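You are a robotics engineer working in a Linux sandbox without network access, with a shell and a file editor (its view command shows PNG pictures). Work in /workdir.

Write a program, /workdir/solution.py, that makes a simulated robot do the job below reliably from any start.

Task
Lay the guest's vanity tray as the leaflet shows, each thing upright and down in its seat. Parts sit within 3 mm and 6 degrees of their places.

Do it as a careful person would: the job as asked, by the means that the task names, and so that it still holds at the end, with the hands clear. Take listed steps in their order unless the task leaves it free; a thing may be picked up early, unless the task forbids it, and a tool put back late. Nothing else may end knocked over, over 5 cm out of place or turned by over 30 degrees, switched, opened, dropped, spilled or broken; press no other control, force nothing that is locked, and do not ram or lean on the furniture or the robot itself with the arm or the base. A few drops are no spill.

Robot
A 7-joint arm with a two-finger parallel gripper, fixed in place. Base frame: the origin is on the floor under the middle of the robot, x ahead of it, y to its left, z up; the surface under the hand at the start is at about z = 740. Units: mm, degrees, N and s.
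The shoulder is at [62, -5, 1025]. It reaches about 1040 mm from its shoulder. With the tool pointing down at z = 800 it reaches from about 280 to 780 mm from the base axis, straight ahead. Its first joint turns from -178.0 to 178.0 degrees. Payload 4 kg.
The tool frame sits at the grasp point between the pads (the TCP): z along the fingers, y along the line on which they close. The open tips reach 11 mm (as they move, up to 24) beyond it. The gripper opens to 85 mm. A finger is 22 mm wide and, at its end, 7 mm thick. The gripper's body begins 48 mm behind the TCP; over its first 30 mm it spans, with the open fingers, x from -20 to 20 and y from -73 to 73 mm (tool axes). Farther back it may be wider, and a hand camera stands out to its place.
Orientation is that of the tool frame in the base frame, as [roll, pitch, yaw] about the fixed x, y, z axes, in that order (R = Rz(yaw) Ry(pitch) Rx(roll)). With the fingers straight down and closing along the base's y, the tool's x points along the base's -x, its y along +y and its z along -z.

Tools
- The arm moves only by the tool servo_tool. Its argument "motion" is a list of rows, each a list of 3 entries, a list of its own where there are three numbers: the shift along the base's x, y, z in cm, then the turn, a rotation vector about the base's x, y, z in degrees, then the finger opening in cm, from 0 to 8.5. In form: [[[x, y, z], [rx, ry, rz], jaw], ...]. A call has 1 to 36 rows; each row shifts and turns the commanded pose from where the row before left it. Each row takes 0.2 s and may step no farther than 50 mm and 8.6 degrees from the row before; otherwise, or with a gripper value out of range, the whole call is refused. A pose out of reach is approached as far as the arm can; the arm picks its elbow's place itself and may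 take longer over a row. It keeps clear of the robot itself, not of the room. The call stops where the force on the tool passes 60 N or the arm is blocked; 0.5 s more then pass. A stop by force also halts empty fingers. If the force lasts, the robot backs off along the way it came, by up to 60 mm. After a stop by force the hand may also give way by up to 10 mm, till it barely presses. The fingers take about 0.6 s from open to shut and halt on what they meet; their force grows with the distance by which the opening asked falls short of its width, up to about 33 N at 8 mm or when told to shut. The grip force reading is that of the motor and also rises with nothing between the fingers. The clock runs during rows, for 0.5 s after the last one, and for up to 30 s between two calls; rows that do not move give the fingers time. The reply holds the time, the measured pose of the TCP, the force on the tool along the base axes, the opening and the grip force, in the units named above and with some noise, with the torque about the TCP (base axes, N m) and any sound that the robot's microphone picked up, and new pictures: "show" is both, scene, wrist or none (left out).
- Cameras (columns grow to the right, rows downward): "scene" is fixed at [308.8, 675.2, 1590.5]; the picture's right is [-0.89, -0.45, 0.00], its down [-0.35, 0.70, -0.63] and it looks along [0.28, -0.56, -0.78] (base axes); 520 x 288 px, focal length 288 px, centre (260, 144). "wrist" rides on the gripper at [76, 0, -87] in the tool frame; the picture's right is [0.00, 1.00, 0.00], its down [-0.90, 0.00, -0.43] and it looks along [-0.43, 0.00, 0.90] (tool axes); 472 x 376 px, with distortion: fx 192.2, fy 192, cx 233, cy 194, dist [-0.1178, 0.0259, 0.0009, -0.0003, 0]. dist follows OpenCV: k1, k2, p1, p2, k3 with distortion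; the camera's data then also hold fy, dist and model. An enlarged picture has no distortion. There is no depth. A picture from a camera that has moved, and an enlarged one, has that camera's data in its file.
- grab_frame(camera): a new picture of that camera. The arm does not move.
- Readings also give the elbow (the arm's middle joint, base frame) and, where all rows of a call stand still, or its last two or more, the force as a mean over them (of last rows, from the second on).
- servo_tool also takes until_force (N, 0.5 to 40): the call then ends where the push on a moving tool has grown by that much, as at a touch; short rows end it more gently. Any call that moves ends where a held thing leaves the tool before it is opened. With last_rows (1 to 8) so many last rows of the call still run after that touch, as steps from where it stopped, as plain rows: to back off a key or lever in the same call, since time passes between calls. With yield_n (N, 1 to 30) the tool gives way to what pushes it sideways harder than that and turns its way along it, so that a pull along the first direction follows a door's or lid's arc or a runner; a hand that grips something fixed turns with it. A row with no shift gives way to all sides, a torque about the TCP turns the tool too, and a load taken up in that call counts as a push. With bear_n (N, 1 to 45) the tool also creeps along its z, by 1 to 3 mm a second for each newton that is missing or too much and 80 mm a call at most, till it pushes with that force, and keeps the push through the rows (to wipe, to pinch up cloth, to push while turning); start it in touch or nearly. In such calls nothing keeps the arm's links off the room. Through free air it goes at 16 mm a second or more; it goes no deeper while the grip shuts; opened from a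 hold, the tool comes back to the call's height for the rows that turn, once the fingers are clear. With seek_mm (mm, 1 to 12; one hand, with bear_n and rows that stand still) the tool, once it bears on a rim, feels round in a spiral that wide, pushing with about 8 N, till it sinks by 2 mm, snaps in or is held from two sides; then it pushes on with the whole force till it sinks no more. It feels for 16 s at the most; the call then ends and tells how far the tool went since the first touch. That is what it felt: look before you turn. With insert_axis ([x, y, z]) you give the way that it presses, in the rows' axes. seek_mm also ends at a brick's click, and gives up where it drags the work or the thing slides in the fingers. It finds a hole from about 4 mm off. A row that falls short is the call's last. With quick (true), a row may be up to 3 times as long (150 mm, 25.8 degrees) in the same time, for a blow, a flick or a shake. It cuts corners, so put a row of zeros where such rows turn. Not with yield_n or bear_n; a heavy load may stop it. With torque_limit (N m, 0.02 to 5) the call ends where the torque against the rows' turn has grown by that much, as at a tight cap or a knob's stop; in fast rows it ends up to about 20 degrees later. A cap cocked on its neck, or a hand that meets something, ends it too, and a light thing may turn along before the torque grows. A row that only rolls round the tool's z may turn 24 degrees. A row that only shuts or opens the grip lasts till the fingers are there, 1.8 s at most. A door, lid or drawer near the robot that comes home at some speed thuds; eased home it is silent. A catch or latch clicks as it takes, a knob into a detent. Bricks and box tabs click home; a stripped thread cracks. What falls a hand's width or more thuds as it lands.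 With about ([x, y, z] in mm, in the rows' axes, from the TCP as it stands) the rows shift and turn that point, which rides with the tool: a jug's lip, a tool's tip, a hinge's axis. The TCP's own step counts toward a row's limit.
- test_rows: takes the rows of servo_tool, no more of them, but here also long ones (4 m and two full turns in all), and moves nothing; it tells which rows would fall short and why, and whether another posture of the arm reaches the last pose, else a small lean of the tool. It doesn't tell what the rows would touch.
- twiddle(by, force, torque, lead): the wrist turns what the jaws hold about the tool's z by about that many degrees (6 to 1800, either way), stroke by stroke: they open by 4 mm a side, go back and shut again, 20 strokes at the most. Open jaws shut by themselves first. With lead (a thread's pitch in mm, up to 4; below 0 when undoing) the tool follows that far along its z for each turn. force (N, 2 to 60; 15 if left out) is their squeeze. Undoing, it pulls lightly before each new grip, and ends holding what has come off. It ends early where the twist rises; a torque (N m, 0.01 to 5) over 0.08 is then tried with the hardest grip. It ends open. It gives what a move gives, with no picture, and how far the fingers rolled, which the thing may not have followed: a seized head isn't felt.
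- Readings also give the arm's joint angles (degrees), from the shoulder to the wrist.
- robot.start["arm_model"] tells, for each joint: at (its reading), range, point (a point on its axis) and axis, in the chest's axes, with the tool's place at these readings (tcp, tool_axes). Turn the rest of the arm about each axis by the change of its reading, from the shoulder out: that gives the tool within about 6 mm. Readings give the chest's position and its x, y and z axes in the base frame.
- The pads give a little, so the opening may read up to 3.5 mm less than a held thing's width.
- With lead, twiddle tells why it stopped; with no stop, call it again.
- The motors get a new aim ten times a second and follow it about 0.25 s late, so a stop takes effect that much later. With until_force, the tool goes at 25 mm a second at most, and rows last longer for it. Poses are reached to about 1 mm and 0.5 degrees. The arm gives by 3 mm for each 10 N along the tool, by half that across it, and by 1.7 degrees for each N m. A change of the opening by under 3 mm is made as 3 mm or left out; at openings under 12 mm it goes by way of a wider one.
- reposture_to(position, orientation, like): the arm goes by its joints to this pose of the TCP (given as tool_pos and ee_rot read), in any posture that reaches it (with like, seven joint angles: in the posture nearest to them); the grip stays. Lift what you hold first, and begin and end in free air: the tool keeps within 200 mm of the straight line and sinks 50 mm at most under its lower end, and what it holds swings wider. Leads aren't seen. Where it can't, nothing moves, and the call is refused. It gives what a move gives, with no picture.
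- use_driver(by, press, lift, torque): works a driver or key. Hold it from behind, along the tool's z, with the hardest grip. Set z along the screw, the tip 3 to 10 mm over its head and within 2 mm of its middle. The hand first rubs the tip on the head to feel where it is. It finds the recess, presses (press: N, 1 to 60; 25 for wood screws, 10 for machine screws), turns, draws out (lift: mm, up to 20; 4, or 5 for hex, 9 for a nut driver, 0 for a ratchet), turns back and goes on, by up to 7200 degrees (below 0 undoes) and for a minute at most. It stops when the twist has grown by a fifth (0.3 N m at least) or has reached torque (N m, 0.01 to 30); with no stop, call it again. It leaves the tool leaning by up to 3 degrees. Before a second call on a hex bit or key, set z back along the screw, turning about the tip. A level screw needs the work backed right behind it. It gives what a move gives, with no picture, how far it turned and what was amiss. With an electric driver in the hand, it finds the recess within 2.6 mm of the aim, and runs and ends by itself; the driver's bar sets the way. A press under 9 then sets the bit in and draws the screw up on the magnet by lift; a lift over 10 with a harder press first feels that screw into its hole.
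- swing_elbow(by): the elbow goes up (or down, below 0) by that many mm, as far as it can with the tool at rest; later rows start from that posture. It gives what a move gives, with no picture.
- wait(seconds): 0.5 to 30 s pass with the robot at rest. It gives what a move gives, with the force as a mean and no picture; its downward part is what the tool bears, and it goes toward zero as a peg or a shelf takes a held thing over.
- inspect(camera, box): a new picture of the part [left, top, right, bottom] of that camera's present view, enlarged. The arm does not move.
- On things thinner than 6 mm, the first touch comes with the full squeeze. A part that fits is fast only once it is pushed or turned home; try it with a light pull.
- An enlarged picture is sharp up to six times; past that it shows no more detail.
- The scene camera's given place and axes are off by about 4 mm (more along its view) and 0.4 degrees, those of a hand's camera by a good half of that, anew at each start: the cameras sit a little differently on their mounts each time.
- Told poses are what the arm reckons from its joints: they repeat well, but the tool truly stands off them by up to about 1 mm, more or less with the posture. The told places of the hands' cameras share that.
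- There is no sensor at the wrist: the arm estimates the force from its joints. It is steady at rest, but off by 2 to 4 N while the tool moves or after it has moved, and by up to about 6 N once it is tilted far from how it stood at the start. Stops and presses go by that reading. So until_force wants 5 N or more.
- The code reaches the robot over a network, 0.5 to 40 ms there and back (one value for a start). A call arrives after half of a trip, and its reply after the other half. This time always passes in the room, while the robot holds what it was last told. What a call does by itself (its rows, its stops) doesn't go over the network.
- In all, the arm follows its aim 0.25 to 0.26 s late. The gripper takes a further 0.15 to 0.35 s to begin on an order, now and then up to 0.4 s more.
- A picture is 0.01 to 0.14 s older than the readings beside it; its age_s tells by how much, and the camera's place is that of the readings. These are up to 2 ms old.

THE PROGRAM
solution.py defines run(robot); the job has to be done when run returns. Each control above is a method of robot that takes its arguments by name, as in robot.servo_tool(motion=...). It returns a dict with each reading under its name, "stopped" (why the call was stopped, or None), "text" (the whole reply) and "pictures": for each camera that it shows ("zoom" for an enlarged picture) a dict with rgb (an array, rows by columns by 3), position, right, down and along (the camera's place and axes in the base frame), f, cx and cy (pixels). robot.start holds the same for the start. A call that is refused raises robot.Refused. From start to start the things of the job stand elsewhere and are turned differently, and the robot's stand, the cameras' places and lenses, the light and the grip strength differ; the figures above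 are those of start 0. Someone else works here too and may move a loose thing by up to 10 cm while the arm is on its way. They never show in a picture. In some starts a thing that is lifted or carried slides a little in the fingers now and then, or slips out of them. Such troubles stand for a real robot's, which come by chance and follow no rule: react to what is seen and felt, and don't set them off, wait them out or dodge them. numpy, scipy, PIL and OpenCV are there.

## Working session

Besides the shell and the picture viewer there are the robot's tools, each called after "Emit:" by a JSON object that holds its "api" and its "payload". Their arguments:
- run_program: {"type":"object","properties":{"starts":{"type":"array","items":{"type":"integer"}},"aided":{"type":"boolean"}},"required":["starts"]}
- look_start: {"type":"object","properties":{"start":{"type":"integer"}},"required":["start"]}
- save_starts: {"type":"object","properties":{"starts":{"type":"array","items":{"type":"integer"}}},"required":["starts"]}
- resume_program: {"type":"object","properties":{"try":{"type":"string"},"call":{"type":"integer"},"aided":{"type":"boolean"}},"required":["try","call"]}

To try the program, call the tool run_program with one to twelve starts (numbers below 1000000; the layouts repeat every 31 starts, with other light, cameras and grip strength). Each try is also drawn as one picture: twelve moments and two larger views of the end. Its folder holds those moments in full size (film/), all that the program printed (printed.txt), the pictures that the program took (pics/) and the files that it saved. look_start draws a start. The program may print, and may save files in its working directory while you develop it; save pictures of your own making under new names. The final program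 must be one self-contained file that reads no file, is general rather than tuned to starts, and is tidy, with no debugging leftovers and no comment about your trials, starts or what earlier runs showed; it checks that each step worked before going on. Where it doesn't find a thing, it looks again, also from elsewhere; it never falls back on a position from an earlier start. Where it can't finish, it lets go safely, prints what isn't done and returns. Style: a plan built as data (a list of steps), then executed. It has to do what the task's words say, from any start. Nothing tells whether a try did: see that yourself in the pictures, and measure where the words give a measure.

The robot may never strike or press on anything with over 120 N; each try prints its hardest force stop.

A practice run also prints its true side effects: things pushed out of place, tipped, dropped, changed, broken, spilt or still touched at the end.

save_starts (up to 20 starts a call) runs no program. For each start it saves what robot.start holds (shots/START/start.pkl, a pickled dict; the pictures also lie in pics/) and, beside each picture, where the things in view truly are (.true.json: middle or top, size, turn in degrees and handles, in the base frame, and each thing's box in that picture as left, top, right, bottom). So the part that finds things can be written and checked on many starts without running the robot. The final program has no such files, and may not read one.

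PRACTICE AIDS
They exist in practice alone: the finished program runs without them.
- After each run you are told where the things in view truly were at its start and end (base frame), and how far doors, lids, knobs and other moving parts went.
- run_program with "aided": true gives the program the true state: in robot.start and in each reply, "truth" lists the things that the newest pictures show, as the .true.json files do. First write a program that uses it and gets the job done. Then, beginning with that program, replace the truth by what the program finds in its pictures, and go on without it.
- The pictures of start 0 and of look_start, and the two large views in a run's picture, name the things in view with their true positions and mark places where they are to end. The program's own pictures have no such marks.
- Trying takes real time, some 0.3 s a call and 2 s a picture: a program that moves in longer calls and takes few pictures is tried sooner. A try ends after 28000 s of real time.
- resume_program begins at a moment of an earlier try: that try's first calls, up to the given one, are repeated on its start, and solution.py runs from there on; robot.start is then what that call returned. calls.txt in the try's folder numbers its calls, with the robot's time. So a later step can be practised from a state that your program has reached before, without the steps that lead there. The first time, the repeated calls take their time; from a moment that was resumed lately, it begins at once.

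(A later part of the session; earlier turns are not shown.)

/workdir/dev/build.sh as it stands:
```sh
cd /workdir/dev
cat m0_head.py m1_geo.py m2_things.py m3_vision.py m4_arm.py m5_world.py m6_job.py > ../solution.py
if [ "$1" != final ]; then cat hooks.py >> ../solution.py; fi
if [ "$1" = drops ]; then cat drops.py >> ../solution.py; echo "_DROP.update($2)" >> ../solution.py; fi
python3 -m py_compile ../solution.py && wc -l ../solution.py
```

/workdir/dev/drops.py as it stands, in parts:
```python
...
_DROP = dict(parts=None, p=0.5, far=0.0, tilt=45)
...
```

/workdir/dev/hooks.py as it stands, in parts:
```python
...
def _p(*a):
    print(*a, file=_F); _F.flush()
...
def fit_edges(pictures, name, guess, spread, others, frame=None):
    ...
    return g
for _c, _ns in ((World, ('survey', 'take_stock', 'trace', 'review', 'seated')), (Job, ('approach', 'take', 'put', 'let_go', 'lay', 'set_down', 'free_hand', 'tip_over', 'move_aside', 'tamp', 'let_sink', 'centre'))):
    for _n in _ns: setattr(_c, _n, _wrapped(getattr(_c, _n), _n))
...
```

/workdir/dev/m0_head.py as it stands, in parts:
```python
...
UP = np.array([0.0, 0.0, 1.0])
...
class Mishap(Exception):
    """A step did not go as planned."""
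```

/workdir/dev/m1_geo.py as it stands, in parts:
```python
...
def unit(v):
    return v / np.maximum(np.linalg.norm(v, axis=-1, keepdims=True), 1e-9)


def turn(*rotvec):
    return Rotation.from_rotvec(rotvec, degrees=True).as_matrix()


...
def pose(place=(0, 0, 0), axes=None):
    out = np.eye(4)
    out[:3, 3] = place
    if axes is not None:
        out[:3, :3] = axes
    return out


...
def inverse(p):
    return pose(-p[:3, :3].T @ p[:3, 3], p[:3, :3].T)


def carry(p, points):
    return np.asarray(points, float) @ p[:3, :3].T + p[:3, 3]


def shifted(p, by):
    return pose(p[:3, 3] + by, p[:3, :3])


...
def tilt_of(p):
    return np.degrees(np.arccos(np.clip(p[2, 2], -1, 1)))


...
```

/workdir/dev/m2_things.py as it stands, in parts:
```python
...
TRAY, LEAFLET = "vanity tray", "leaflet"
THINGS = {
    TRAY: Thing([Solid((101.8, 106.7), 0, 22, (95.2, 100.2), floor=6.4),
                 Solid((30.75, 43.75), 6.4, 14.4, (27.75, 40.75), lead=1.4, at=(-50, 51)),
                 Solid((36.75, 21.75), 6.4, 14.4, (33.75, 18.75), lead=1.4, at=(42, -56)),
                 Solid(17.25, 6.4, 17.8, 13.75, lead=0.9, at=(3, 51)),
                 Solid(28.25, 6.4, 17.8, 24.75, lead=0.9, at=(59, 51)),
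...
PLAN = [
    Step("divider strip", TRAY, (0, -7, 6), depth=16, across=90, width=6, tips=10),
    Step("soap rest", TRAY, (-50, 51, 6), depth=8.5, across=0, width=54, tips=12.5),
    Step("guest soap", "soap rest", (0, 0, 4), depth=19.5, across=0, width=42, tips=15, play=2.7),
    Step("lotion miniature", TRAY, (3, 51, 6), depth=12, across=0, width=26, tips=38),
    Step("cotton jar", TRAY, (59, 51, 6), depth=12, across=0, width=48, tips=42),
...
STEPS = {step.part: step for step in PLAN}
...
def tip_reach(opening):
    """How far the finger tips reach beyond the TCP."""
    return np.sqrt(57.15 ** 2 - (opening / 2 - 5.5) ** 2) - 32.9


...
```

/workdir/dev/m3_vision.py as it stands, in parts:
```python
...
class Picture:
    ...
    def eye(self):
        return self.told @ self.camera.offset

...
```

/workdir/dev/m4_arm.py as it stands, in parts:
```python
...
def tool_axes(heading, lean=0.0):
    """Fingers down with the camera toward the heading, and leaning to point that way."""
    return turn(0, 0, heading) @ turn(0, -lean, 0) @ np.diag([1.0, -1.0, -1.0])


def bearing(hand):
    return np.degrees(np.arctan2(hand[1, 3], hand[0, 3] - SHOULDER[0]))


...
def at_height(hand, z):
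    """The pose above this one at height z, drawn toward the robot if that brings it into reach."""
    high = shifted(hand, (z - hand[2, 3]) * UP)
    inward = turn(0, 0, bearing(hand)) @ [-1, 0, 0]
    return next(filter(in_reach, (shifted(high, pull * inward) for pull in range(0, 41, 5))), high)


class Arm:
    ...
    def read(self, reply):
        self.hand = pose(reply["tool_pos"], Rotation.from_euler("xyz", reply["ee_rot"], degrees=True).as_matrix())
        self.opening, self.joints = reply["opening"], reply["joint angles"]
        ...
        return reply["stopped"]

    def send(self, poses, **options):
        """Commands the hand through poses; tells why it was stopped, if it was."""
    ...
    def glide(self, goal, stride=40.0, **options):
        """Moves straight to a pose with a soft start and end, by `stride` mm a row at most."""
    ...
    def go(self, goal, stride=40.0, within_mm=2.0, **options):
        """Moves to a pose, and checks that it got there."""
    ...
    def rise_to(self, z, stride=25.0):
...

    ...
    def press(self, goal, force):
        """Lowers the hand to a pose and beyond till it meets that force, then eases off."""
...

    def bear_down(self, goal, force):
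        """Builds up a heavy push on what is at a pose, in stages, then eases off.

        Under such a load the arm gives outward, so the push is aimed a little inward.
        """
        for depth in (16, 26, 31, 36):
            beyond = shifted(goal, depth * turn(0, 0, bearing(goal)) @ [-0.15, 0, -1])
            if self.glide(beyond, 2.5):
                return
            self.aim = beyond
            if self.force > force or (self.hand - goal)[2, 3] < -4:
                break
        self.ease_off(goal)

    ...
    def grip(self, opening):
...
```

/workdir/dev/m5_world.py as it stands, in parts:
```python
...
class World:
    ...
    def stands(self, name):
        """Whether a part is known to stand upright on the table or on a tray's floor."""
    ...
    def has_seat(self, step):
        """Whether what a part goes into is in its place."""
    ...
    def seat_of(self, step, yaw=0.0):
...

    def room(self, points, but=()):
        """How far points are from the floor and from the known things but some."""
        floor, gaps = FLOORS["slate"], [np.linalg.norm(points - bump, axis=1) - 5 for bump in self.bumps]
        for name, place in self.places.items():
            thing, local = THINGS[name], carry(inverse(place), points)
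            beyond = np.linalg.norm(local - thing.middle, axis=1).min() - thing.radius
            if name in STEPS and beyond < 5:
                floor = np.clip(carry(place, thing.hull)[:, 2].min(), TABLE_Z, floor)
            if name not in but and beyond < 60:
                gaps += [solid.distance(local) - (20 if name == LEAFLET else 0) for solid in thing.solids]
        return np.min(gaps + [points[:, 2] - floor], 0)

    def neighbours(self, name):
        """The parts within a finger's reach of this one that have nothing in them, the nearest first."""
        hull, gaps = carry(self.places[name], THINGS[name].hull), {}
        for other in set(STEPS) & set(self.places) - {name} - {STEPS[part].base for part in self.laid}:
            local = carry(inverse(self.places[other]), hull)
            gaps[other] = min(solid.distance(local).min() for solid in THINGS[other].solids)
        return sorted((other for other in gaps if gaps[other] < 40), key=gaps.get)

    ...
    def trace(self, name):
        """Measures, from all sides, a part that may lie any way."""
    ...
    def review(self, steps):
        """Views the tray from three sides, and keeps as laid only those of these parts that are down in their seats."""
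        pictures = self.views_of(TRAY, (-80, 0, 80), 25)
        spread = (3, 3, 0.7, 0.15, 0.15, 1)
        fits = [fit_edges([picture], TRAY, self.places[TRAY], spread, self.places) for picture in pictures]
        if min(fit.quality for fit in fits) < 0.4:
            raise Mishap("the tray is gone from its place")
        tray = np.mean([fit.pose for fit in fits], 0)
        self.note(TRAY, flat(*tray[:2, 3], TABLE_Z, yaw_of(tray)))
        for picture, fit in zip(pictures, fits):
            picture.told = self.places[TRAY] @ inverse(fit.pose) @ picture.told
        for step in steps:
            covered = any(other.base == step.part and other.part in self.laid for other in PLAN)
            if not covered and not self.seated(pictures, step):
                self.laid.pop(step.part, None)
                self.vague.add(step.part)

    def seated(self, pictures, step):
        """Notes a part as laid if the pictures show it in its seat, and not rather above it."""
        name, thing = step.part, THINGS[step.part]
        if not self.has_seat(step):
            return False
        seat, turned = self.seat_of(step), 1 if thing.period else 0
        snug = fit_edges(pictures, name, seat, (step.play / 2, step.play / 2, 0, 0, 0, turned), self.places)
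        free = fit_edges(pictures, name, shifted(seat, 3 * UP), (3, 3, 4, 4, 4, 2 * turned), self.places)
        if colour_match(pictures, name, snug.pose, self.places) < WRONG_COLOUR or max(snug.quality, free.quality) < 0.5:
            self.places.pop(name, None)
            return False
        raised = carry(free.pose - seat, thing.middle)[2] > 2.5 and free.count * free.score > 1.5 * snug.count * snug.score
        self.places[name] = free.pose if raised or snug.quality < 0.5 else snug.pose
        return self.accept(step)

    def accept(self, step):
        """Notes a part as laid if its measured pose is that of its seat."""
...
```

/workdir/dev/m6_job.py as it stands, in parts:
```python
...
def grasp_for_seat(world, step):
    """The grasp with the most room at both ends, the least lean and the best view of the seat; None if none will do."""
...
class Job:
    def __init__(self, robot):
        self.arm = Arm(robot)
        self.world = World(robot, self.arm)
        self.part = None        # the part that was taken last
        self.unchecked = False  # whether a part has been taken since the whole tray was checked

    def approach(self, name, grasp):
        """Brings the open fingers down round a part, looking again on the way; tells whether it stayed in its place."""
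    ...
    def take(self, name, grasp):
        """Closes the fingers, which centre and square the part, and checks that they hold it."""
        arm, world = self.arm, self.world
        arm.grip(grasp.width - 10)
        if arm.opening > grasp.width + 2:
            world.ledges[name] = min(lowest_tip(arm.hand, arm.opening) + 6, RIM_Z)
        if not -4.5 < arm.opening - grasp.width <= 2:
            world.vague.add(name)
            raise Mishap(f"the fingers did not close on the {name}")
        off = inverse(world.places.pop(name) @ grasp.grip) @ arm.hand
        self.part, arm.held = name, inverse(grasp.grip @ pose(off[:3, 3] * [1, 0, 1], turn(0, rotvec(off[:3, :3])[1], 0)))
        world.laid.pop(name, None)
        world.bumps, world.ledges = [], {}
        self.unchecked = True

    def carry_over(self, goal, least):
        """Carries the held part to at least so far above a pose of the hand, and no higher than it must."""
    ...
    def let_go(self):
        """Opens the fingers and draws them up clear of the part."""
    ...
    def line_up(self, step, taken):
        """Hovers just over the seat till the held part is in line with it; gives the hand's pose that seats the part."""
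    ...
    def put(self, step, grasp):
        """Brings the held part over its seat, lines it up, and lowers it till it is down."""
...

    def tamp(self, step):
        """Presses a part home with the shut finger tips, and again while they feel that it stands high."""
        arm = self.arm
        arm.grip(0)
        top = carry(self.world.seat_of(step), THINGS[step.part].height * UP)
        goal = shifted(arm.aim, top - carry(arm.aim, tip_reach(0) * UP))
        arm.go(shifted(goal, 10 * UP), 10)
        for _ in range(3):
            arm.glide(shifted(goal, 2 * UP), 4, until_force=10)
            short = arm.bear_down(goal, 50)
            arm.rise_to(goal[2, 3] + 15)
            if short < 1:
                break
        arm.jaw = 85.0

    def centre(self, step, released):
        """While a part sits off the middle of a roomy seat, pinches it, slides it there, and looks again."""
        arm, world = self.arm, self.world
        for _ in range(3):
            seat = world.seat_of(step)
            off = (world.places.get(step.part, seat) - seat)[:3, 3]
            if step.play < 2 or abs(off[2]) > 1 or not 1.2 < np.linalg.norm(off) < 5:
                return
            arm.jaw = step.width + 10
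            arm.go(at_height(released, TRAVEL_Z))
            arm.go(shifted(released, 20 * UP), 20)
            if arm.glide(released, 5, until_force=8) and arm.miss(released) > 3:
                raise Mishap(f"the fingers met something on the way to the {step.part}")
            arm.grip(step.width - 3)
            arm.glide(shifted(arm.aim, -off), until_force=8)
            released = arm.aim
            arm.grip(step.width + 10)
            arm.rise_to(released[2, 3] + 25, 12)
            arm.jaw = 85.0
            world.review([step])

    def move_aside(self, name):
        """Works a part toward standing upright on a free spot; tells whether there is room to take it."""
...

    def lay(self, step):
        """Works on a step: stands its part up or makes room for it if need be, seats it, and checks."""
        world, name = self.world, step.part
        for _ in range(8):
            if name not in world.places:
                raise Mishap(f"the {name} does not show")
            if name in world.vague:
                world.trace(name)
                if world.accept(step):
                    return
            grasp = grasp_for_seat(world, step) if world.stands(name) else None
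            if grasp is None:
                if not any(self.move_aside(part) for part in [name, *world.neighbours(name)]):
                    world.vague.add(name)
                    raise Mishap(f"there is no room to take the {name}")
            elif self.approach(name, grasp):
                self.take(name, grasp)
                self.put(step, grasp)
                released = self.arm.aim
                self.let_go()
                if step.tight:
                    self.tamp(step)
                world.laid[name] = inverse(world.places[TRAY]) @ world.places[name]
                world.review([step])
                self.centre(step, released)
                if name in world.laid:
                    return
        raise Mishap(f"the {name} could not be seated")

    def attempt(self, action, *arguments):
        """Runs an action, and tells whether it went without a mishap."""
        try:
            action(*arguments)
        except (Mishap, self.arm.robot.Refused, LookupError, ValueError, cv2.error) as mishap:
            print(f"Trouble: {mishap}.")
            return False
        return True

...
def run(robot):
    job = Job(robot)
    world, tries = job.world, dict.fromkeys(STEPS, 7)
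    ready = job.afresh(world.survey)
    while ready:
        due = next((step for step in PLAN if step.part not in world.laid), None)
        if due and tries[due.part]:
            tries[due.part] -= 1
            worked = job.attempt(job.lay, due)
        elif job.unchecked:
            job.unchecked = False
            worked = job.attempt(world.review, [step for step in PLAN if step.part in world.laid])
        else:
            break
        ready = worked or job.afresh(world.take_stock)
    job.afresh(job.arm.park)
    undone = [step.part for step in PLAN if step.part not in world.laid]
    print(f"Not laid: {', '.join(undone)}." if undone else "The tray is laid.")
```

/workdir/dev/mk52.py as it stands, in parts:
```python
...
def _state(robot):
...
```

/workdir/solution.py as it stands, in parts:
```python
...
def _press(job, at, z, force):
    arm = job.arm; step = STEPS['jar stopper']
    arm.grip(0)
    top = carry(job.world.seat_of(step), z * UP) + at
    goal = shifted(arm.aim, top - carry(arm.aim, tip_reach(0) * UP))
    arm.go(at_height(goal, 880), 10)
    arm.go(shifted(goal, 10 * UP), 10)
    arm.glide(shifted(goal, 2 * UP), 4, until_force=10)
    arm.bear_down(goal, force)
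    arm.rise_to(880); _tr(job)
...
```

```bash
cd /workdir && python3 - <<'E'
def sub(p,a,b):
    s=open(p).read(); assert s.count(a)==1,(p,a,s.count(a)); open(p,'w').write(s.replace(a,b))
sub('dev/m4_arm.py','for depth in (16, 26, 31, 36):','for depth in (26, 31, 36):')
p='dev/m6_job.py'; s=open(p).read()
old=s[s.index('    def tamp(self, step):'):s.index('    def centre(self, step, released):')]
new='''    def tamp(self, step, point):
        """Presses with the shut finger tips on a point of a part, given from the middle of its seat."""
        arm, seat = self.arm, self.world.seat_of(step)
        leans = [tool_axes(bearing(seat), lean) for lean in (0, 5, 10, 15)]
        hands = [pose(seat[:3, 3] + point - tip_reach(0) * axes[:, 2], axes) for axes in leans]
        goal = next(filter(in_reach, hands), hands[-1])
        clear = seat[2, 3] + THINGS[step.part].height + tip_reach(0) + 15
        arm.grip(0)
        arm.go(at_height(goal, clear), 15)
        arm.glide(shifted(goal, 2 * UP), 4, until_force=10)
        arm.bear_down(goal, 40)
        arm.rise_to(clear)
        arm.jaw = 85.0

    def press_home(self, step):
        """Presses a tight part home by its knob, and again while it stands high: on its high side if it is cocked."""
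        world, thing = self.world, THINGS[step.part]
        brim, point = thing.solids[1], thing.height * UP
        for _ in range(4):
            self.tamp(step, point)
            place = world.fit_freely(world.review([step]), step).pose
            off = carry(place - world.seat_of(step), thing.middle)
            if step.part not in world.places or not 1.3 < off[2] < step.depth or np.hypot(*off[:2]) > 4:
                return
            cocked = tilt_of(place) > 2.5
            point = brim.z1 * UP - brim.outline * unit(place[:3, 2] * [1, 1, 0]) if cocked else thing.height * UP

'''
s=s.replace(old,new); open(p,'w').write(s)
sub(p,'''                if step.tight:
                    self.tamp(step)
                world.laid[name] = inverse(world.places[TRAY]) @ world.places[name]
                world.review([step])
                self.centre(step, released)
''','''                world.laid[name] = inverse(world.places[TRAY]) @ world.places[name]
                if step.tight:
                    self.press_home(step)
                else:
                    world.review([step])
                    self.centre(step, released)
''')
p='dev/m5_world.py'
sub(p,'''                self.vague.add(step.part)

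    def seated(self, pictures, step):''','''                self.vague.add(step.part)
        return pictures

    def fit_freely(self, pictures, step):
        """Measures a part that is in or over its seat, without taking it to be level and down."""
        spread = (3, 3, 4, 4, 4, 2 if THINGS[step.part].period else 0)
        return fit_edges(pictures, step.part, shifted(self.seat_of(step), 3 * UP), spread, self.places)

    def seated(self, pictures, step):''')
sub(p,'''        free = fit_edges(pictures, name, shifted(seat, 3 * UP), (3, 3, 4, 4, 4, 2 * turned), self.places)
''','''        free = self.fit_freely(pictures, step)
''')
sub(p,'''        """Views the tray from three sides, and keeps as laid only those of these parts that are down in their seats."""
''','''        """Gives views of the tray from three sides; keeps as laid only those of these parts that are in their seats."""
''')
sub(p,'''        """The parts within a finger's reach of this one that have nothing in them, the nearest first."""
        hull, gaps = carry(self.places[name], THINGS[name].hull), {}
        for other in set(STEPS) & set(self.places) - {name} - {STEPS[part].base for part in self.laid}:
''','''        """The parts within a finger's reach of this one that can be lifted by themselves, the nearest first."""
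        hull, gaps = carry(self.places[name], THINGS[name].hull), {}
        bound = {STEPS[part].base for part in self.laid} | {part for part in self.laid if STEPS[part].tight}
        for other in set(STEPS) & set(self.places) - {name} - bound:
''')
E
grep -n "class Solid" -A22 dev/m1_geo.py; grep -n "def carry" -A5 dev/m1_geo.py; grep -n "def unit" -A3 dev/m1_geo.py
cd dev; cat > h52a.py <<'E'
def run(robot):
    job = _state(robot); step = STEPS['jar stopper']; t0 = job.tamp; n = []
    job.tamp = lambda *a: t0(*a) if n else n.append(1)
    job.press_home(step)
    print("".join(l[:125].rstrip()+"\n" for l in open("dbg.txt") if "TRUTH" in l or "MOVED" in l or " F " in l or 'fit jar' in l), list(job.world.laid), job.world.vague)
E
python3 mk52.py h52a.py
```

```text
51:class Solid:
52-    """An upright prism. An outline is a radius or a pair of half sides.
53-
54-    A hole goes down to `floor`, and its mouth is chamfered down by `lead`.
55-    """
56-
57-    def __init__(self, outline, z0, z1, hole=None, floor=None, lead=0.0, at=(0, 0), rounding=0.0):
58-        self.outline, self.z0, self.z1, self.rounding = outline, z0, z1, rounding
59-        self.hole, self.floor, self.lead = hole, z0 if floor is None else floor, lead
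60-        self.at = np.array([at[0], at[1], 0.0])
61-
62-    @staticmethod
63-    def ring(outline, step):
64-        """Points along an outline and their outward normals."""
65-        if np.isscalar(outline):
66-            count = 4 * int(np.ceil(1.6 * outline / step))
67-            angle = (np.arange(count) + 0.5) * 2 * np.pi / count
68-            normal = np.stack([np.cos(angle), np.sin(angle), 0 * angle], 1)
69-            return outline * normal, normal
70-        points, normals = [], []
71-        for axis in (0, 1):
72-            count = int(np.ceil(2 * outline[1 - axis] / step))
73-            for side in (-1, 1):
31:def carry(p, points):
32-    return np.asarray(points, float) @ p[:3, :3].T + p[:3, 3]
33-
34-
35-def shifted(p, by):
36-    return pose(p[:3, 3] + by, p[:3, :3])
3:def unit(v):
4-    return v / np.maximum(np.linalg.norm(v, axis=-1, keepdims=True), 1e-9)
5-
6-
1758 ../solution.py
```

Emit:
{"api": "resume_program", "payload": {"try": "033_start52", "call": 150, "aided": true}}

```text
start 52: the program ran to its end; ended at 304 s after 25 calls; force stops 0; side effects: none; picture: runs/042_start52/film.png
truly, at the start (base frame, mm): vanity tray middle [639.0, 226.0, 751.0], turned -92.0 degrees; divider strip middle [644.0, 421.0, 762.0], turned -171.0 degrees; soap rest middle [571.0, 500.0, 756.0], turned -81.0 degrees; guest soap middle [690.0, 519.0, 760.0], turned -81.0 degrees; lotion miniature middle [639.0, 11.0, 785.0], turned -86.0 degrees; cotton jar middle [730.0, -76.0, 780.0], turned -86.0 degrees; jar stopper middle [640.0, -83.0, 759.0], turned -86.0 degrees; pumice stone middle [567.0, -31.0, 758.0], turned -86.0 degrees; rinsing cup middle [724.0, 17.0, 786.0], turned -86.0 degrees; jar parts tray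 middle [652.0, -35.0, 746.0], turned -86.0 degrees
truly, at the end (base frame, mm): vanity tray middle [640.0, 226.0, 751.0], turned -92.0 degrees; divider strip middle [634.0, 226.0, 764.0], turned -92.0 degrees; soap rest middle [693.0, 274.0, 758.0], turned -92.0 degrees; guest soap middle [694.0, 274.0, 766.0], turned -92.0 degrees; lotion miniature middle [692.0, 221.0, 787.0], turned -88.0 degrees; cotton jar middle [690.0, 166.0, 782.0], turned -11.0 degrees; jar stopper middle [691.0, 166.0, 825.0], turned -57.0 degrees; pumice stone middle [567.0, -31.0, 758.0], turned -86.0 degrees; rinsing cup middle [724.0, 17.0, 786.0], turned -86.0 degrees; jar parts tray middle [652.0, -35.0, 746.0], turned -86.0 degrees; vanity tray leaflet middle [931.0, 284.0, 873.0], turned -82.0 degrees; soap parts tray middle [636.0, 475.0, 748.0], turned -81.0 degrees
 op 0.0 J19,51,4,52,-4,76,-73
  #5 t=272 13 [677.6, 240.8, 904.3] [-179.9, 0.2, 21.5] F [1.4, 0.0, 0.8] op 0.0 J18,57,-10,40,8,82,-3
  #7 t=275 13 [632.7, 265.1, 904.6] [-179.9, 0.2, 101.3] F [3.7, 0.2, 0.1] op 0.0 J14,53,-27,52,22,78,65
      fit jar stopper (0.4, 0.4, 0, 0, 0, 0) q=0.60/0.38 [689.6, 165.4, 810.0] yaw -91.9 tilt 0.0 by [-0.5, 0.0, 0.0]
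      fit jar stopper (3, 3, 4, 4, 4, 0) q=0.81/0.52 [690.9, 165.7, 812.8] yaw -91.8 tilt 5.9 by [0.8, 0.3, -0.2]
      fit jar stopper (3, 3, 4, 4, 4, 0) q=0.81/0.52 [690.9, 165.7, 812.8] yaw -91.8 tilt 5.9 by [0.8, 0.3, -0.2]
  #9 t=277 1 [632.8, 265.0, 904.8] [-179.9, 0.1, 101.2] F [3.5, 0.1, 0.0] op 0.0 J14,53,-26,52,22,78,65
  #10 t=281 14 [713.9, 170.7, 878.7] [180.0, 0.0, 14.9] F [0.8, 1.1, 0.2] op 0.0 J11,60,-9,38,8,81,-2
  #11 t=284 10 until=10 [714.1, 170.6, 852.5] [180.0, 0.0, 14.9] F [0.4, 1.4, 3.4] op 0.0 J11,61,-8,40,8,78,-2
  #12 t=287 14 [715.3, 170.9, 847.8] [180.0, -1.1, 14.9] F [0.1, -0.1, 30.9] op 0.0 J11,61,-8,42,8,75,-3
      TRUTH jar stopper [692.0, 166.0, 825.0] yaw -57.0 tilt 2 [809.0, 841.0] was [690.0, 166.0, 827.0]
  #13 t=289 4 [715.8, 170.9, 847.8] [180.0, -1.2, 14.9] F [-1.7, -0.9, 37.0] op 0.0 J11,61,-8,42,8,75,-3
  #14 t=290 4 [716.2, 171.3, 848.0] [-180.0, -1.4, 14.9] F [-1.7, -0.8, 43.2] op 0.0 J11,61,-8,43,8,75,-3
  #15 t=291 1 [714.1, 170.7, 847.9] [-180.0, 0.0, 14.9] F [1.9, 1.3, 2.0] op 0.0 J11,61,-8,41,7,77,-2
      TRUTH jar stopper [691.0, 166.0, 825.0] yaw -57.0 tilt 1 [810.0, 841.0] was [693.0, 166.0, 825.0]
  #16 t=292 3 [714.0, 170.3, 877.9] [-180.0, 0.0, 14.9] F [1.2, 0.9, -0.5] op 0.0 J12,60,-8,38,7,81,-2
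  #17 t=293 3 [713.7, 170.6, 904.3] [-179.9, 0.0, 14.9] F [1.1, 0.3, 0.0] op 85.2 J12,59,-8,34,7,85,-2
  #18 t=297 14 [632.0, 265.1, 903.6] [179.9, -0.1, 101.1] F [2.2, 0.9, -0.4] op 85.2 J14,53,-26,53,21,77,65
  #20 t=300 13 [677.1, 240.9, 903.6] [180.0, 0.1, 21.1] F [0.3, 0.7, -0.2] op 85.2 J18,57,-9,40,8,82,-3
  #22 t=304 13 [661.6, 192.4, 903.2] [-179.9, 0.0, -58.7] F [2.4, 1.5, 0.6] op 85.2 J20,50,6,53,-5,75,-73
      fit jar stopper (0.4, 0.4, 0, 0, 0, 0) q=0.80/0.49 [690.7, 165.1, 810.0] yaw -91.8 tilt 0.0 by [0.4, -0.3, 0.0]
      fit jar stopper (3, 3, 4, 4, 4, 0) q=0.83/0.51 [690.7, 165.3, 810.6] yaw -91.8 tilt 0.1 by [0.5, -0.2, -2.4]
      fit jar stopper (3, 3, 4, 4, 4, 0) q=0.83/0.51 [690.7, 165.3, 810.6] yaw -91.8 tilt 0.1 by [0.5, -0.2, -2.4]
 ['divider strip', 'soap rest', 'guest soap', 'lotion miniature', 'cotton jar', 'jar stopper'] set()
```

```bash
cd /workdir && python3 - <<'E'
def sub(p,a,b):
    s=open(p).read(); assert s.count(a)==1,(p,a,s.count(a)); open(p,'w').write(s.replace(a,b))
p='dev/m6_job.py'; s=open(p).read()
old=s[s.index('    def press_home(self, step):'):s.index('    def centre(self, step, released):')]
new='''    def press_home(self, step):
        """Presses a tight part home by its knob, and again while it stands high: on its high side if it is cocked."""
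        world, thing = self.world, THINGS[step.part]
        brim, place = thing.solids[1], world.seat_of(step)
        for _ in range(4):
            if tilt_of(place) < 2.5:
                self.tamp(step, thing.height * UP, 40)
            else:
                self.tamp(step, brim.z1 * UP - brim.outline * unit(place[:3, 2] * [1, 1, 0]), 25)
            place = world.fit_freely(world.review([step]), step).pose
            if step.part not in world.places or not 1.3 < world.rise_of(step, place) < step.depth:
                break
        self.pressed.add(step.part)

    def wants_pressing(self, step):
        """Whether a tight part sits in the mouth of its seat, and has not been pressed home yet."""
        world, name = self.world, step.part
        return (step.tight and name not in self.pressed and name in world.places and world.has_seat(step)
                and world.rise_of(step, world.places[name]) < step.depth)

    def is_done(self, step):
        return step.part in self.world.laid and not self.wants_pressing(step)

'''
s=s.replace(old,new)
old=s[s.index('    def lay(self, step):'):s.index('    def attempt(self, action, *arguments):')]
new='''    def fetch(self, step):
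        """Takes a part to its seat and checks it there, or first stands it up or makes room for it."""
        world, name = self.world, step.part
        grasp = grasp_for_seat(world, step) if world.stands(name) else None
        if grasp is None:
            if not any(self.move_aside(part) for part in [name, *world.neighbours(name)]):
                world.vague.add(name)
                raise Mishap(f"there is no room to take the {name}")
        elif self.approach(name, grasp):
            self.take(name, grasp)
            self.put(step, grasp)
            released = self.arm.aim
            self.let_go()
            world.laid[name] = inverse(world.places[TRAY]) @ world.places[name]
            if not self.wants_pressing(step):
                world.review([step])
                self.centre(step, released)

    def lay(self, step):
        """Works on a step till it is done."""
        world, name = self.world, step.part
        for _ in range(12):
            if name not in world.places:
                raise Mishap(f"the {name} does not show")
            if name in world.vague:
                world.trace(name)
                world.accept(step)
            elif self.wants_pressing(step):
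                self.press_home(step)
            else:
                self.fetch(step)
            if self.is_done(step):
                return
        raise Mishap(f"the {name} could not be seated")

'''
s=s.replace(old,new); open(p,'w').write(s)
sub(p,'def tamp(self, step, point):','def tamp(self, step, point, force):')
sub(p,'arm.bear_down(goal, 40)','arm.bear_down(goal, force)')
sub(p,'for _ in range(12):\n            if name not in world.places','for _ in range(16):\n            if name not in world.places')
sub(p,'''        self.unchecked = False  # whether''','''        self.pressed = set()    # the tight parts that have been pressed home
        self.unchecked = False  # whether''')
sub(p,'''        world.laid.pop(name, None)
        world.bumps''','''        world.laid.pop(name, None)
        self.pressed.discard(name)
        world.bumps''')
sub(p,'due = next((step for step in PLAN if step.part not in world.laid), None)','due = next((step for step in PLAN if not job.is_done(step)), None)')
sub(p,'undone = [step.part for step in PLAN if step.part not in world.laid]','undone = [step.part for step in PLAN if not job.is_done(step)]')
p='dev/m5_world.py'
sub(p,'''    def room(self, points, but=()):''','''    def rise_of(self, step, place):
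        """How high a part at this pose stands over its seat; infinite if it is not in line with it."""
        x, y, z = carry(place - self.seat_of(step), THINGS[step.part].middle)
        return z if np.hypot(x, y) < 4 and tilt_of(place) < 15 else np.inf

    def room(self, points, but=()):''')
E
cat dev/drops.py; bash dev/build.sh; awk 'length>125' dev/m*.py
```

```text
# ======== development: drops made on purpose, to practise the recovery
_DROP = dict(parts=None, p=0.5, far=0.0, tilt=45)
_put1 = Job.put
def _put(self, step, grasp):
    arm = self.arm
    if 'rng' not in _ST: _ST['rng'] = np.random.default_rng(int(abs(self.world.places[TRAY][0, 3]) * 7 + _DROP.get('seed', 0))); _ST['dropped'] = set()
    rng = _ST['rng']; name = step.part
    if name not in _ST['dropped'] and (_DROP['parts'] is None or any(n in name for n in _DROP['parts'])):
        _ST['dropped'].add(name)
        if rng.random() < _DROP['p']:
            h = rng.uniform(30, 65); a = rng.uniform(0, 2 * np.pi); t = rng.uniform(_DROP.get('least', 0), _DROP['tilt']) * (rng.random() < 0.8 or 'least' in _DROP) * ('strip' not in name or _DROP.get('striptilt', 0))
            if rng.random() < _DROP['far']:
                goal = grasp.target @ inverse(arm.held); share = rng.uniform(0.3, 1)
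                z = max(arm.hand[2, 3], goal[2, 3]) + 100
                arm.rise_to(z); arm.go(arm.way(arm.aim, at_height(goal, z))[0](share), within_mm=10); t = 0
                pts = np.vstack([carry(arm.held, THINGS[name].hull), hand_points(arm.opening)[0]])
                while self.world.room(carry(shifted(arm.aim, -5 * UP), pts)).min() > 30: arm.aim = shifted(arm.aim, -5 * UP)
                g, arm.aim = arm.aim, arm.hand; arm.go(g, within_mm=10)
            else:
                arm.rise_to(arm.hand[2, 3] + h, 15)
                ax = arm.aim[:3, :3] @ ([np.sign(np.cos(a)), 0, 0] if 'strip' in name else [np.cos(a), np.sin(a), 0])
                g = pose(arm.aim[:3, 3], turn(*(t * ax)) @ arm.aim[:3, :3])
                if not in_reach(g): g = pose(arm.aim[:3, 3], turn(*(-t * ax)) @ arm.aim[:3, :3])
                if in_reach(g): arm.go(g, within_mm=10)
            _p('   NOTE DROP', name, 'h', round(h), 'tilt', round(t))
            arm.held = None; arm.grip(arm.opening + (25 if t else 4)); arm.send([arm.aim] * 3)
            raise Mishap('dropped on purpose')
    return _put1(self, step, grasp)
Job.put = _put

_sa0 = World.spot_all
def _sa(self, pictures, names, *a, **k):
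    if _DROP.get('noleaf') and pictures[0].camera.name == 'scene': return
    return _sa0(self, pictures, names, *a, **k)
World.spot_all = _sa

_take1 = Job.take
def _take(self, name, grasp):
    _take1(self, name, grasp)
    w = self.world
    if _DROP.get('tray') and 'traymoved' not in _ST:
        if 'when' not in _ST: _ST['when'] = np.random.default_rng(int(abs(w.places[TRAY][0, 3]) * 7)).integers(0, 8)
        if name == PLAN[_ST['when']].part:
            _ST['traymoved'] = 1; rng = np.random.default_rng(int(abs(w.places[TRAY][1, 3]) * 7)); a = rng.uniform(0, 6.3); d = rng.uniform(15, 80)
            w.note(TRAY, shifted(w.places[TRAY] @ flat(0, 0, 0, rng.uniform(-10, 10)), [d * np.cos(a), d * np.sin(a), 0]))
            grasp.target = shifted(grasp.target, [d * np.cos(a), d * np.sin(a), 0])
            _p('   NOTE tray belief moved', name, round(d))
Job.take = _take

_aim1 = Job.aim
def _aim(self, step, taken):
    g = _aim1(self, step, taken)
    if _DROP.get('soapoff') and step.part == 'guest soap':
        a = self.world.seat_of(step)[0, 3] // 3 if 'sa' not in _ST else _ST['sa']; _ST['sa'] = a
        g = shifted(g, _DROP['soapoff'] * np.array([np.cos(a), np.sin(a), 0]))
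    return g
Job.aim = _aim
1780 ../solution.py
    _p('START', job.arm.hand[:3, 3], [t for t in (r.inspect(camera='wrist', box=WIDE_BOX).get('truth') or []) if 'stopper' in t['name']])
'''%(R(v['offset']),R(v['tint']),R(v['table']),', '.join(f'{n!r}: {R(p)}' for n,p in v['places'].items()),', '.join(f'{n!r}: {R(p)}' for n,p in v['laid'].items()))
```

```bash
cd /workdir && cat >> dev/drops.py <<'E'

_put2 = Job.put
def _put3(self, step, grasp):
    if step.tight and _DROP.get('mouth') and 'mouthed' not in _ST:
        _ST['mouthed'] = 1; arm = self.arm; taken = arm.held
        rng = np.random.default_rng(int(abs(self.world.places[TRAY][0, 3]) // 3)); a = rng.uniform(0, 6.3)
        self.carry_over(grasp.target @ inverse(taken), step.depth + 14)
        goal = self.line_up(step, taken); d = np.array([np.cos(a), np.sin(a), 0])
        if rng.random() < _DROP['mouth']:
            arm.glide(shifted(arm.aim, rng.uniform(0, 2.5) * d)); _p('   NOTE DROP in mouth')
            arm.held = None; arm.grip(arm.opening + 6); arm.send([arm.aim] * 3)
            raise Mishap('dropped on purpose')
        seat = self.world.seat_of(step); about = pose(seat[:3, 3] + 8 * UP, np.eye(3))
        g = about @ pose(np.zeros(3), turn(*(8 * d))) @ inverse(about) @ shifted(goal, 3 * UP)
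        _p('   NOTE cocking', round(np.degrees(a)))
        arm.glide(shifted(g, 10 * UP), 5); arm.press(g, 15)
        return
    return _put2(self, step, grasp)
Job.put = _put3
E
sed -i "s/'tamp', 'let_sink'/'tamp', 'press_home', 'let_sink'/" dev/hooks.py; bash dev/build.sh drops "dict(p=0, mouth=0.4)"
```

```text
1859 ../solution.py
```

Emit:
{"api": "run_program", "payload": {"starts": [52,131,138,94,139,75,5,11], "aided": true}}

```text
start 52: the program ran to its end; ended at 367 s after 206 calls; force stops 0; side effects: none; picture: runs/043_start52/film.png
truly, at the start (base frame, mm): vanity tray middle [639.0, 226.0, 751.0], turned -92.0 degrees; divider strip middle [644.0, 421.0, 762.0], turned -171.0 degrees; soap rest middle [571.0, 500.0, 756.0], turned -81.0 degrees; guest soap middle [690.0, 519.0, 760.0], turned -81.0 degrees; lotion miniature middle [639.0, 11.0, 785.0], turned -86.0 degrees; cotton jar middle [730.0, -76.0, 780.0], turned -86.0 degrees; jar stopper middle [640.0, -83.0, 759.0], turned -86.0 degrees; pumice stone middle [567.0, -31.0, 758.0], turned -86.0 degrees; rinsing cup middle [724.0, 17.0, 786.0], turned -86.0 degrees; jar parts tray middle [652.0, -35.0, 746.0], turned -86.0 degrees
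truly, at the end (base frame, mm): vanity tray middle [639.0, 226.0, 751.0], turned -91.0 degrees; divider strip middle [632.0, 227.0, 764.0], turned -91.0 degrees; soap rest middle [692.0, 275.0, 758.0], turned -91.0 degrees; guest soap middle [692.0, 275.0, 766.0], turned -91.0 degrees; lotion miniature middle [691.0, 222.0, 787.0], turned -87.0 degrees; cotton jar middle [689.0, 167.0, 782.0], turned -12.0 degrees; jar stopper middle [689.0, 167.0, 825.0], turned -57.0 degrees; pumice stone middle [583.0, 186.0, 760.0], turned 88.0 degrees; rinsing cup middle [585.0, 278.0, 788.0], turned -57.0 degrees; jar parts tray middle [652.0, -35.0, 746.0], turned -86.0 degrees; soap parts tray middle [636.0, 475.0, 748.0], turned -81.0 degrees
The tray is laid.

start 131: the program ran to its end; ended at 587 s after 314 calls; force stops 0; side effects: none; picture: runs/043_start131/film.png
truly, at the start (base frame, mm): vanity tray middle [585.0, 190.0, 751.0], turned -92.0 degrees; divider strip middle [588.0, 374.0, 762.0], turned -177.0 degrees; soap rest middle [524.0, 460.0, 756.0], turned -87.0 degrees; guest soap middle [644.0, 466.0, 760.0], turned -87.0 degrees; lotion miniature middle [593.0, -29.0, 785.0], turned -87.0 degrees; cotton jar middle [684.0, -117.0, 780.0], turned -87.0 degrees; jar stopper middle [594.0, -123.0, 759.0], turned -87.0 degrees; pumice stone middle [521.0, -70.0, 758.0], turned -87.0 degrees; rinsing cup middle [678.0, -24.0, 786.0], turned -87.0 degrees; jar parts tray middle [606.0, -75.0, 746.0], turned -87.0 degrees
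truly, at the end (base frame, mm): vanity tray middle [586.0, 189.0, 751.0], turned -92.0 degrees; divider strip middle [579.0, 189.0, 764.0], turned -92.0 degrees; soap rest middle [640.0, 237.0, 758.0], turned -92.0 degrees; guest soap middle [640.0, 237.0, 766.0], turned -92.0 degrees; lotion miniature middle [638.0, 185.0, 787.0], turned -85.0 degrees; cotton jar middle [636.0, 129.0, 782.0], turned -39.0 degrees; jar stopper middle [635.0, 129.0, 828.0], turned -59.0 degrees; pumice stone middle [521.0, -70.0, 758.0], turned -87.0 degrees; rinsing cup middle [678.0, -24.0, 786.0], turned -87.0 degrees; soap parts tray middle [586.0, 428.0, 748.0], turned -87.0 degrees; jar parts tray middle [606.0, -75.0, 746.0], turned -87.0 degrees
Trouble: dropped on purpose.
Trouble: the cotton jar does not show.
Trouble: the cotton jar does not show.
Trouble: the cotton jar does not show.
Trouble: the cotton jar does not show.
Trouble: the cotton jar does not show.
Trouble: the cotton jar does not show.
Not laid: cotton jar, jar stopper, pumice stone, rinsing cup.

start 138: the program ran to its end; ended at 590 s after 326 calls; force stops 0; side effects: none; picture: runs/043_start138/film.png
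truly, at the start (base frame, mm): vanity tray middle [587.0, 120.0, 751.0], turned -94.0 degrees; divider strip middle [551.0, 305.0, 762.0], turned 179.0 degrees; soap rest middle [493.0, 395.0, 756.0], turned -91.0 degrees; guest soap middle [613.0, 394.0, 760.0], turned -91.0 degrees; lotion miniature middle [610.0, -104.0, 785.0], turned -80.0 degrees; cotton jar middle [709.0, -183.0, 780.0], turned -80.0 degrees; jar stopper middle [621.0, -198.0, 759.0], turned -80.0 degrees; pumice stone middle [542.0, -153.0, 758.0], turned -80.0 degrees; rinsing cup middle [694.0, -90.0, 786.0], turned -80.0 degrees; jar parts tray middle [627.0, -149.0, 746.0], turned -80.0 degrees
truly, at the end (base frame, mm): vanity tray middle [587.0, 121.0, 751.0], turned -94.0 degrees; divider strip middle [580.0, 122.0, 764.0], turned -94.0 degrees; soap rest middle [641.0, 167.0, 758.0], turned -94.0 degrees; guest soap middle [641.0, 167.0, 766.0], turned -94.0 degrees; lotion miniature middle [639.0, 115.0, 787.0], turned -70.0 degrees; cotton jar middle [634.0, 60.0, 782.0], turned -9.0 degrees; jar stopper middle [633.0, 59.0, 828.0], turned -55.0 degrees; pumice stone middle [542.0, -153.0, 758.0], turned -80.0 degrees; rinsing cup middle [694.0, -90.0, 786.0], turned -80.0 degrees; soap parts tray middle [552.0, 360.0, 748.0], turned -91.0 degrees; jar parts tray middle [627.0, -149.0, 746.0], turned -80.0 degrees
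Trouble: dropped on purpose.
Trouble: the cotton jar does not show.
Trouble: the cotton jar does not show.
Trouble: the cotton jar does not show.
Trouble: the cotton jar does not show.
Trouble: the cotton jar does not show.
Trouble: the cotton jar does not show.
Not laid: cotton jar, jar stopper, pumice stone, rinsing cup.

start 94: the program ran to its end; ended at 348 s after 204 calls; force stops 0; side effects: none; picture: runs/043_start94/film.png
truly, at the start (base frame, mm): vanity tray middle [609.0, 213.0, 751.0], turned -89.0 degrees; divider strip middle [555.0, 433.0, 762.0], turned 170.0 degrees; soap rest middle [512.0, 532.0, 756.0], turned -100.0 degrees; guest soap middle [630.0, 511.0, 760.0], turned -100.0 degrees; lotion miniature middle [594.0, -26.0, 785.0], turned -79.0 degrees; cotton jar middle [696.0, -102.0, 780.0], turned -79.0 degrees; jar stopper middle [607.0, -119.0, 759.0], turned -79.0 degrees; pumice stone middle [528.0, -77.0, 758.0], turned -79.0 degrees; rinsing cup middle [677.0, -10.0, 786.0], turned -79.0 degrees; jar parts tray middle [613.0, -70.0, 746.0], turned -79.0 degrees
truly, at the end (base frame, mm): vanity tray middle [609.0, 214.0, 751.0], turned -89.0 degrees; divider strip middle [602.0, 213.0, 764.0], turned -89.0 degrees; soap rest middle [659.0, 264.0, 758.0], turned -89.0 degrees; guest soap middle [660.0, 264.0, 766.0], turned -89.0 degrees; lotion miniature middle [661.0, 212.0, 787.0], turned -78.0 degrees; cotton jar middle [662.0, 155.0, 782.0], turned -3.0 degrees; jar stopper middle [663.0, 156.0, 825.0], turned -47.0 degrees; pumice stone middle [554.0, 171.0, 760.0], turned 91.0 degrees; rinsing cup middle [553.0, 263.0, 788.0], turned -47.0 degrees; soap parts tray middle [565.0, 487.0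, 748.0], turned -100.0 degrees; jar parts tray middle [613.0, -70.0, 746.0], turned -79.0 degrees
The tray is laid.

start 139: the program ran to its end; ended at 375 s after 225 calls; force stops 0; side effects: none; picture: runs/043_start139/film.png
truly, at the start (base frame, mm): vanity tray middle [695.0, 97.0, 751.0], turned -74.0 degrees; divider strip middle [645.0, 340.0, 762.0], turned 161.0 degrees; soap rest middle [618.0, 444.0, 756.0], turned -109.0 degrees; guest soap middle [731.0, 405.0, 760.0], turned -109.0 degrees; lotion miniature middle [690.0, -137.0, 785.0], turned -81.0 degrees; cotton jar middle [789.0, -216.0, 780.0], turned -81.0 degrees; jar stopper middle [700.0, -231.0, 759.0], turned -81.0 degrees; pumice stone middle [622.0, -185.0, 758.0], turned -81.0 degrees; rinsing cup middle [774.0, -124.0, 786.0], turned -81.0 degrees
truly, at the end (base frame, mm): vanity tray middle [696.0, 98.0, 751.0], turned -74.0 degrees; divider strip middle [690.0, 96.0, 764.0], turned 106.0 degrees; soap rest middle [730.0, 160.0, 758.0], turned -74.0 degrees; guest soap middle [731.0, 160.0, 766.0], turned -74.0 degrees; lotion miniature middle [747.0, 109.0, 787.0], turned -50.0 degrees; cotton jar middle [763.0, 55.0, 782.0], turned -95.0 degrees; jar stopper middle [762.0, 56.0, 825.0], turned -82.0 degrees; pumice stone middle [655.0, 41.0, 760.0], turned -74.0 degrees; rinsing cup middle [629.0, 131.0, 788.0], turned -50.0 degrees; soap parts tray middle [663.0, 392.0, 748.0], turned -109.0 degrees
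The tray is laid.

start 75: the program ran to its end; ended at 586 s after 323 calls; force stops 0; side effects: none; picture: runs/043_start75/film.png
truly, at the start (base frame, mm): vanity tray middle [718.0, 125.0, 751.0], turned -89.0 degrees; divider strip middle [640.0, 317.0, 762.0], turned -176.0 degrees; soap rest middle [573.0, 402.0, 756.0], turned -86.0 degrees; guest soap middle [693.0, 412.0, 760.0], turned -86.0 degrees; lotion miniature middle [698.0, -87.0, 785.0], turned -75.0 degrees; cotton jar middle [804.0, -156.0, 780.0], turned -75.0 degrees; jar stopper middle [717.0, -179.0, 759.0], turned -75.0 degrees; pumice stone middle [635.0, -143.0, 758.0], turned -75.0 degrees; rinsing cup middle [780.0, -65.0, 786.0], turned -75.0 degrees; jar parts tray middle [720.0, -130.0, 746.0], turned -75.0 degrees
truly, at the end (base frame, mm): vanity tray middle [718.0, 125.0, 751.0], turned -88.0 degrees; divider strip middle [711.0, 125.0, 764.0], turned -88.0 degrees; soap rest middle [767.0, 176.0, 758.0], turned -88.0 degrees; guest soap middle [767.0, 175.0, 766.0], turned -88.0 degrees; lotion miniature middle [770.0, 124.0, 787.0], turned -59.0 degrees; cotton jar middle [771.0, 67.0, 782.0], turned 32.0 degrees; jar stopper middle [771.0, 67.0, 826.0], turned -61.0 degrees; pumice stone middle [635.0, -143.0, 758.0], turned -75.0 degrees; rinsing cup middle [780.0, -65.0, 786.0], turned -75.0 degrees; soap parts tray middle [636.0, 372.0, 748.0], turned -86.0 degrees; jar parts tray middle [720.0, -130.0, 746.0], turned -75.0 degrees
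Trouble: dropped on purpose.
Trouble: the cotton jar does not show.
Trouble: the cotton jar does not show.
Trouble: the cotton jar does not show.
Trouble: the cotton jar does not show.
Trouble: the cotton jar does not show.
Trouble: the cotton jar does not show.
Not laid: cotton jar, jar stopper, pumice stone, rinsing cup.

start 5: the program ran to its end; ended at 345 s after 198 calls; force stops 0; side effects: none; picture: runs/043_start5/film.png
truly, at the start (base frame, mm): vanity tray middle [605.0, 103.0, 751.0], turned -74.0 degrees; divider strip middle [573.0, 298.0, 762.0], turned 178.0 degrees; soap rest middle [517.0, 390.0, 756.0], turned -92.0 degrees; guest soap middle [637.0, 386.0, 760.0], turned -92.0 degrees; lotion miniature middle [569.0, -168.0, 785.0], turned -79.0 degrees; cotton jar middle [671.0, -244.0, 780.0], turned -79.0 degrees; jar stopper middle [583.0, -262.0, 759.0], turned -79.0 degrees; pumice stone middle [503.0, -219.0, 758.0], turned -79.0 degrees; rinsing cup middle [653.0, -152.0, 786.0], turned -79.0 degrees; jar parts tray middle [588.0, -213.0, 746.0], turned -79.0 degrees
truly, at the end (base frame, mm): vanity tray middle [607.0, 103.0, 751.0], turned -74.0 degrees; divider strip middle [600.0, 100.0, 764.0], turned 106.0 degrees; soap rest middle [643.0, 165.0, 758.0], turned -74.0 degrees; guest soap middle [643.0, 165.0, 766.0], turned -74.0 degrees; lotion miniature middle [657.0, 113.0, 787.0], turned -48.0 degrees; cotton jar middle [673.0, 60.0, 782.0], turned -78.0 degrees; jar stopper middle [673.0, 60.0, 825.0], turned -50.0 degrees; pumice stone middle [565.0, 48.0, 760.0], turned -74.0 degrees; rinsing cup middle [540.0, 136.0, 788.0], turned -48.0 degrees; jar parts tray middle [588.0, -213.0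, 746.0], turned -79.0 degrees; soap parts tray middle [575.0, 353.0, 748.0], turned -92.0 degrees
The tray is laid.

start 11: the program ran to its end; ended at 3112 s after 1529 calls; force stops 0; side effects: none; picture: runs/043_start11/film.png
truly, at the start (base frame, mm): vanity tray middle [662.0, 14.0, 751.0], turned -94.0 degrees; divider strip middle [679.0, 263.0, 762.0], turned -154.0 degrees; soap rest middle [586.0, 318.0, 756.0], turned -64.0 degrees; guest soap middle [694.0, 370.0, 760.0], turned -64.0 degrees; lotion miniature middle [626.0, -179.0, 785.0], turned -88.0 degrees; cotton jar middle [715.0, -269.0, 780.0], turned -88.0 degrees; jar stopper middle [625.0, -273.0, 759.0], turned -88.0 degrees; pumice stone middle [553.0, -219.0, 758.0], turned -88.0 degrees; rinsing cup middle [711.0, -175.0, 786.0], turned -88.0 degrees; soap parts tray middle [655.0, 313.0, 748.0], turned -64.0 degrees
truly, at the end (base frame, mm): vanity tray middle [664.0, 13.0, 751.0], turned -94.0 degrees; divider strip middle [658.0, 14.0, 764.0], turned -94.0 degrees; soap rest middle [541.0, -461.0, 752.0], turned 46.0 degrees; guest soap middle [495.0, 165.0, 756.0], turned -159.0 degrees; lotion miniature middle [715.0, 7.0, 787.0], turned -77.0 degrees; cotton jar middle [711.0, -49.0, 782.0], turned -3.0 degrees; jar stopper middle [711.0, -50.0, 825.0], turned -65.0 degrees; pumice stone middle [553.0, -219.0, 758.0], turned -88.0 degrees; rinsing cup middle [711.0, -175.0, 786.0], turned -88.0 degrees; jar parts tray middle [638.0, -226.0, 746.0], turned -88.0 degrees; soap parts tray middle [655.0, 313.0, 748.0], turned -64.0 degrees
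Trouble: dropped on purpose.
Trouble: the cotton jar does not show.
Trouble: the cotton jar does not show.
Trouble: the cotton jar cannot be made out.
Trouble: the cotton jar does not show.
Trouble: the cotton jar does not show.
Trouble: the fingers met something on the way to the lotion miniature.
Trouble: the soap rest could not be seated.
Trouble: the soap rest could not be seated.
Trouble: the soap rest could not be seated.
Trouble: the soap rest could not be seated.
Trouble: the soap rest could not be seated.
Trouble: the soap rest could not be seated.
Not laid: soap rest, guest soap, cotton jar, jar stopper, pumice stone, rinsing cup.
```

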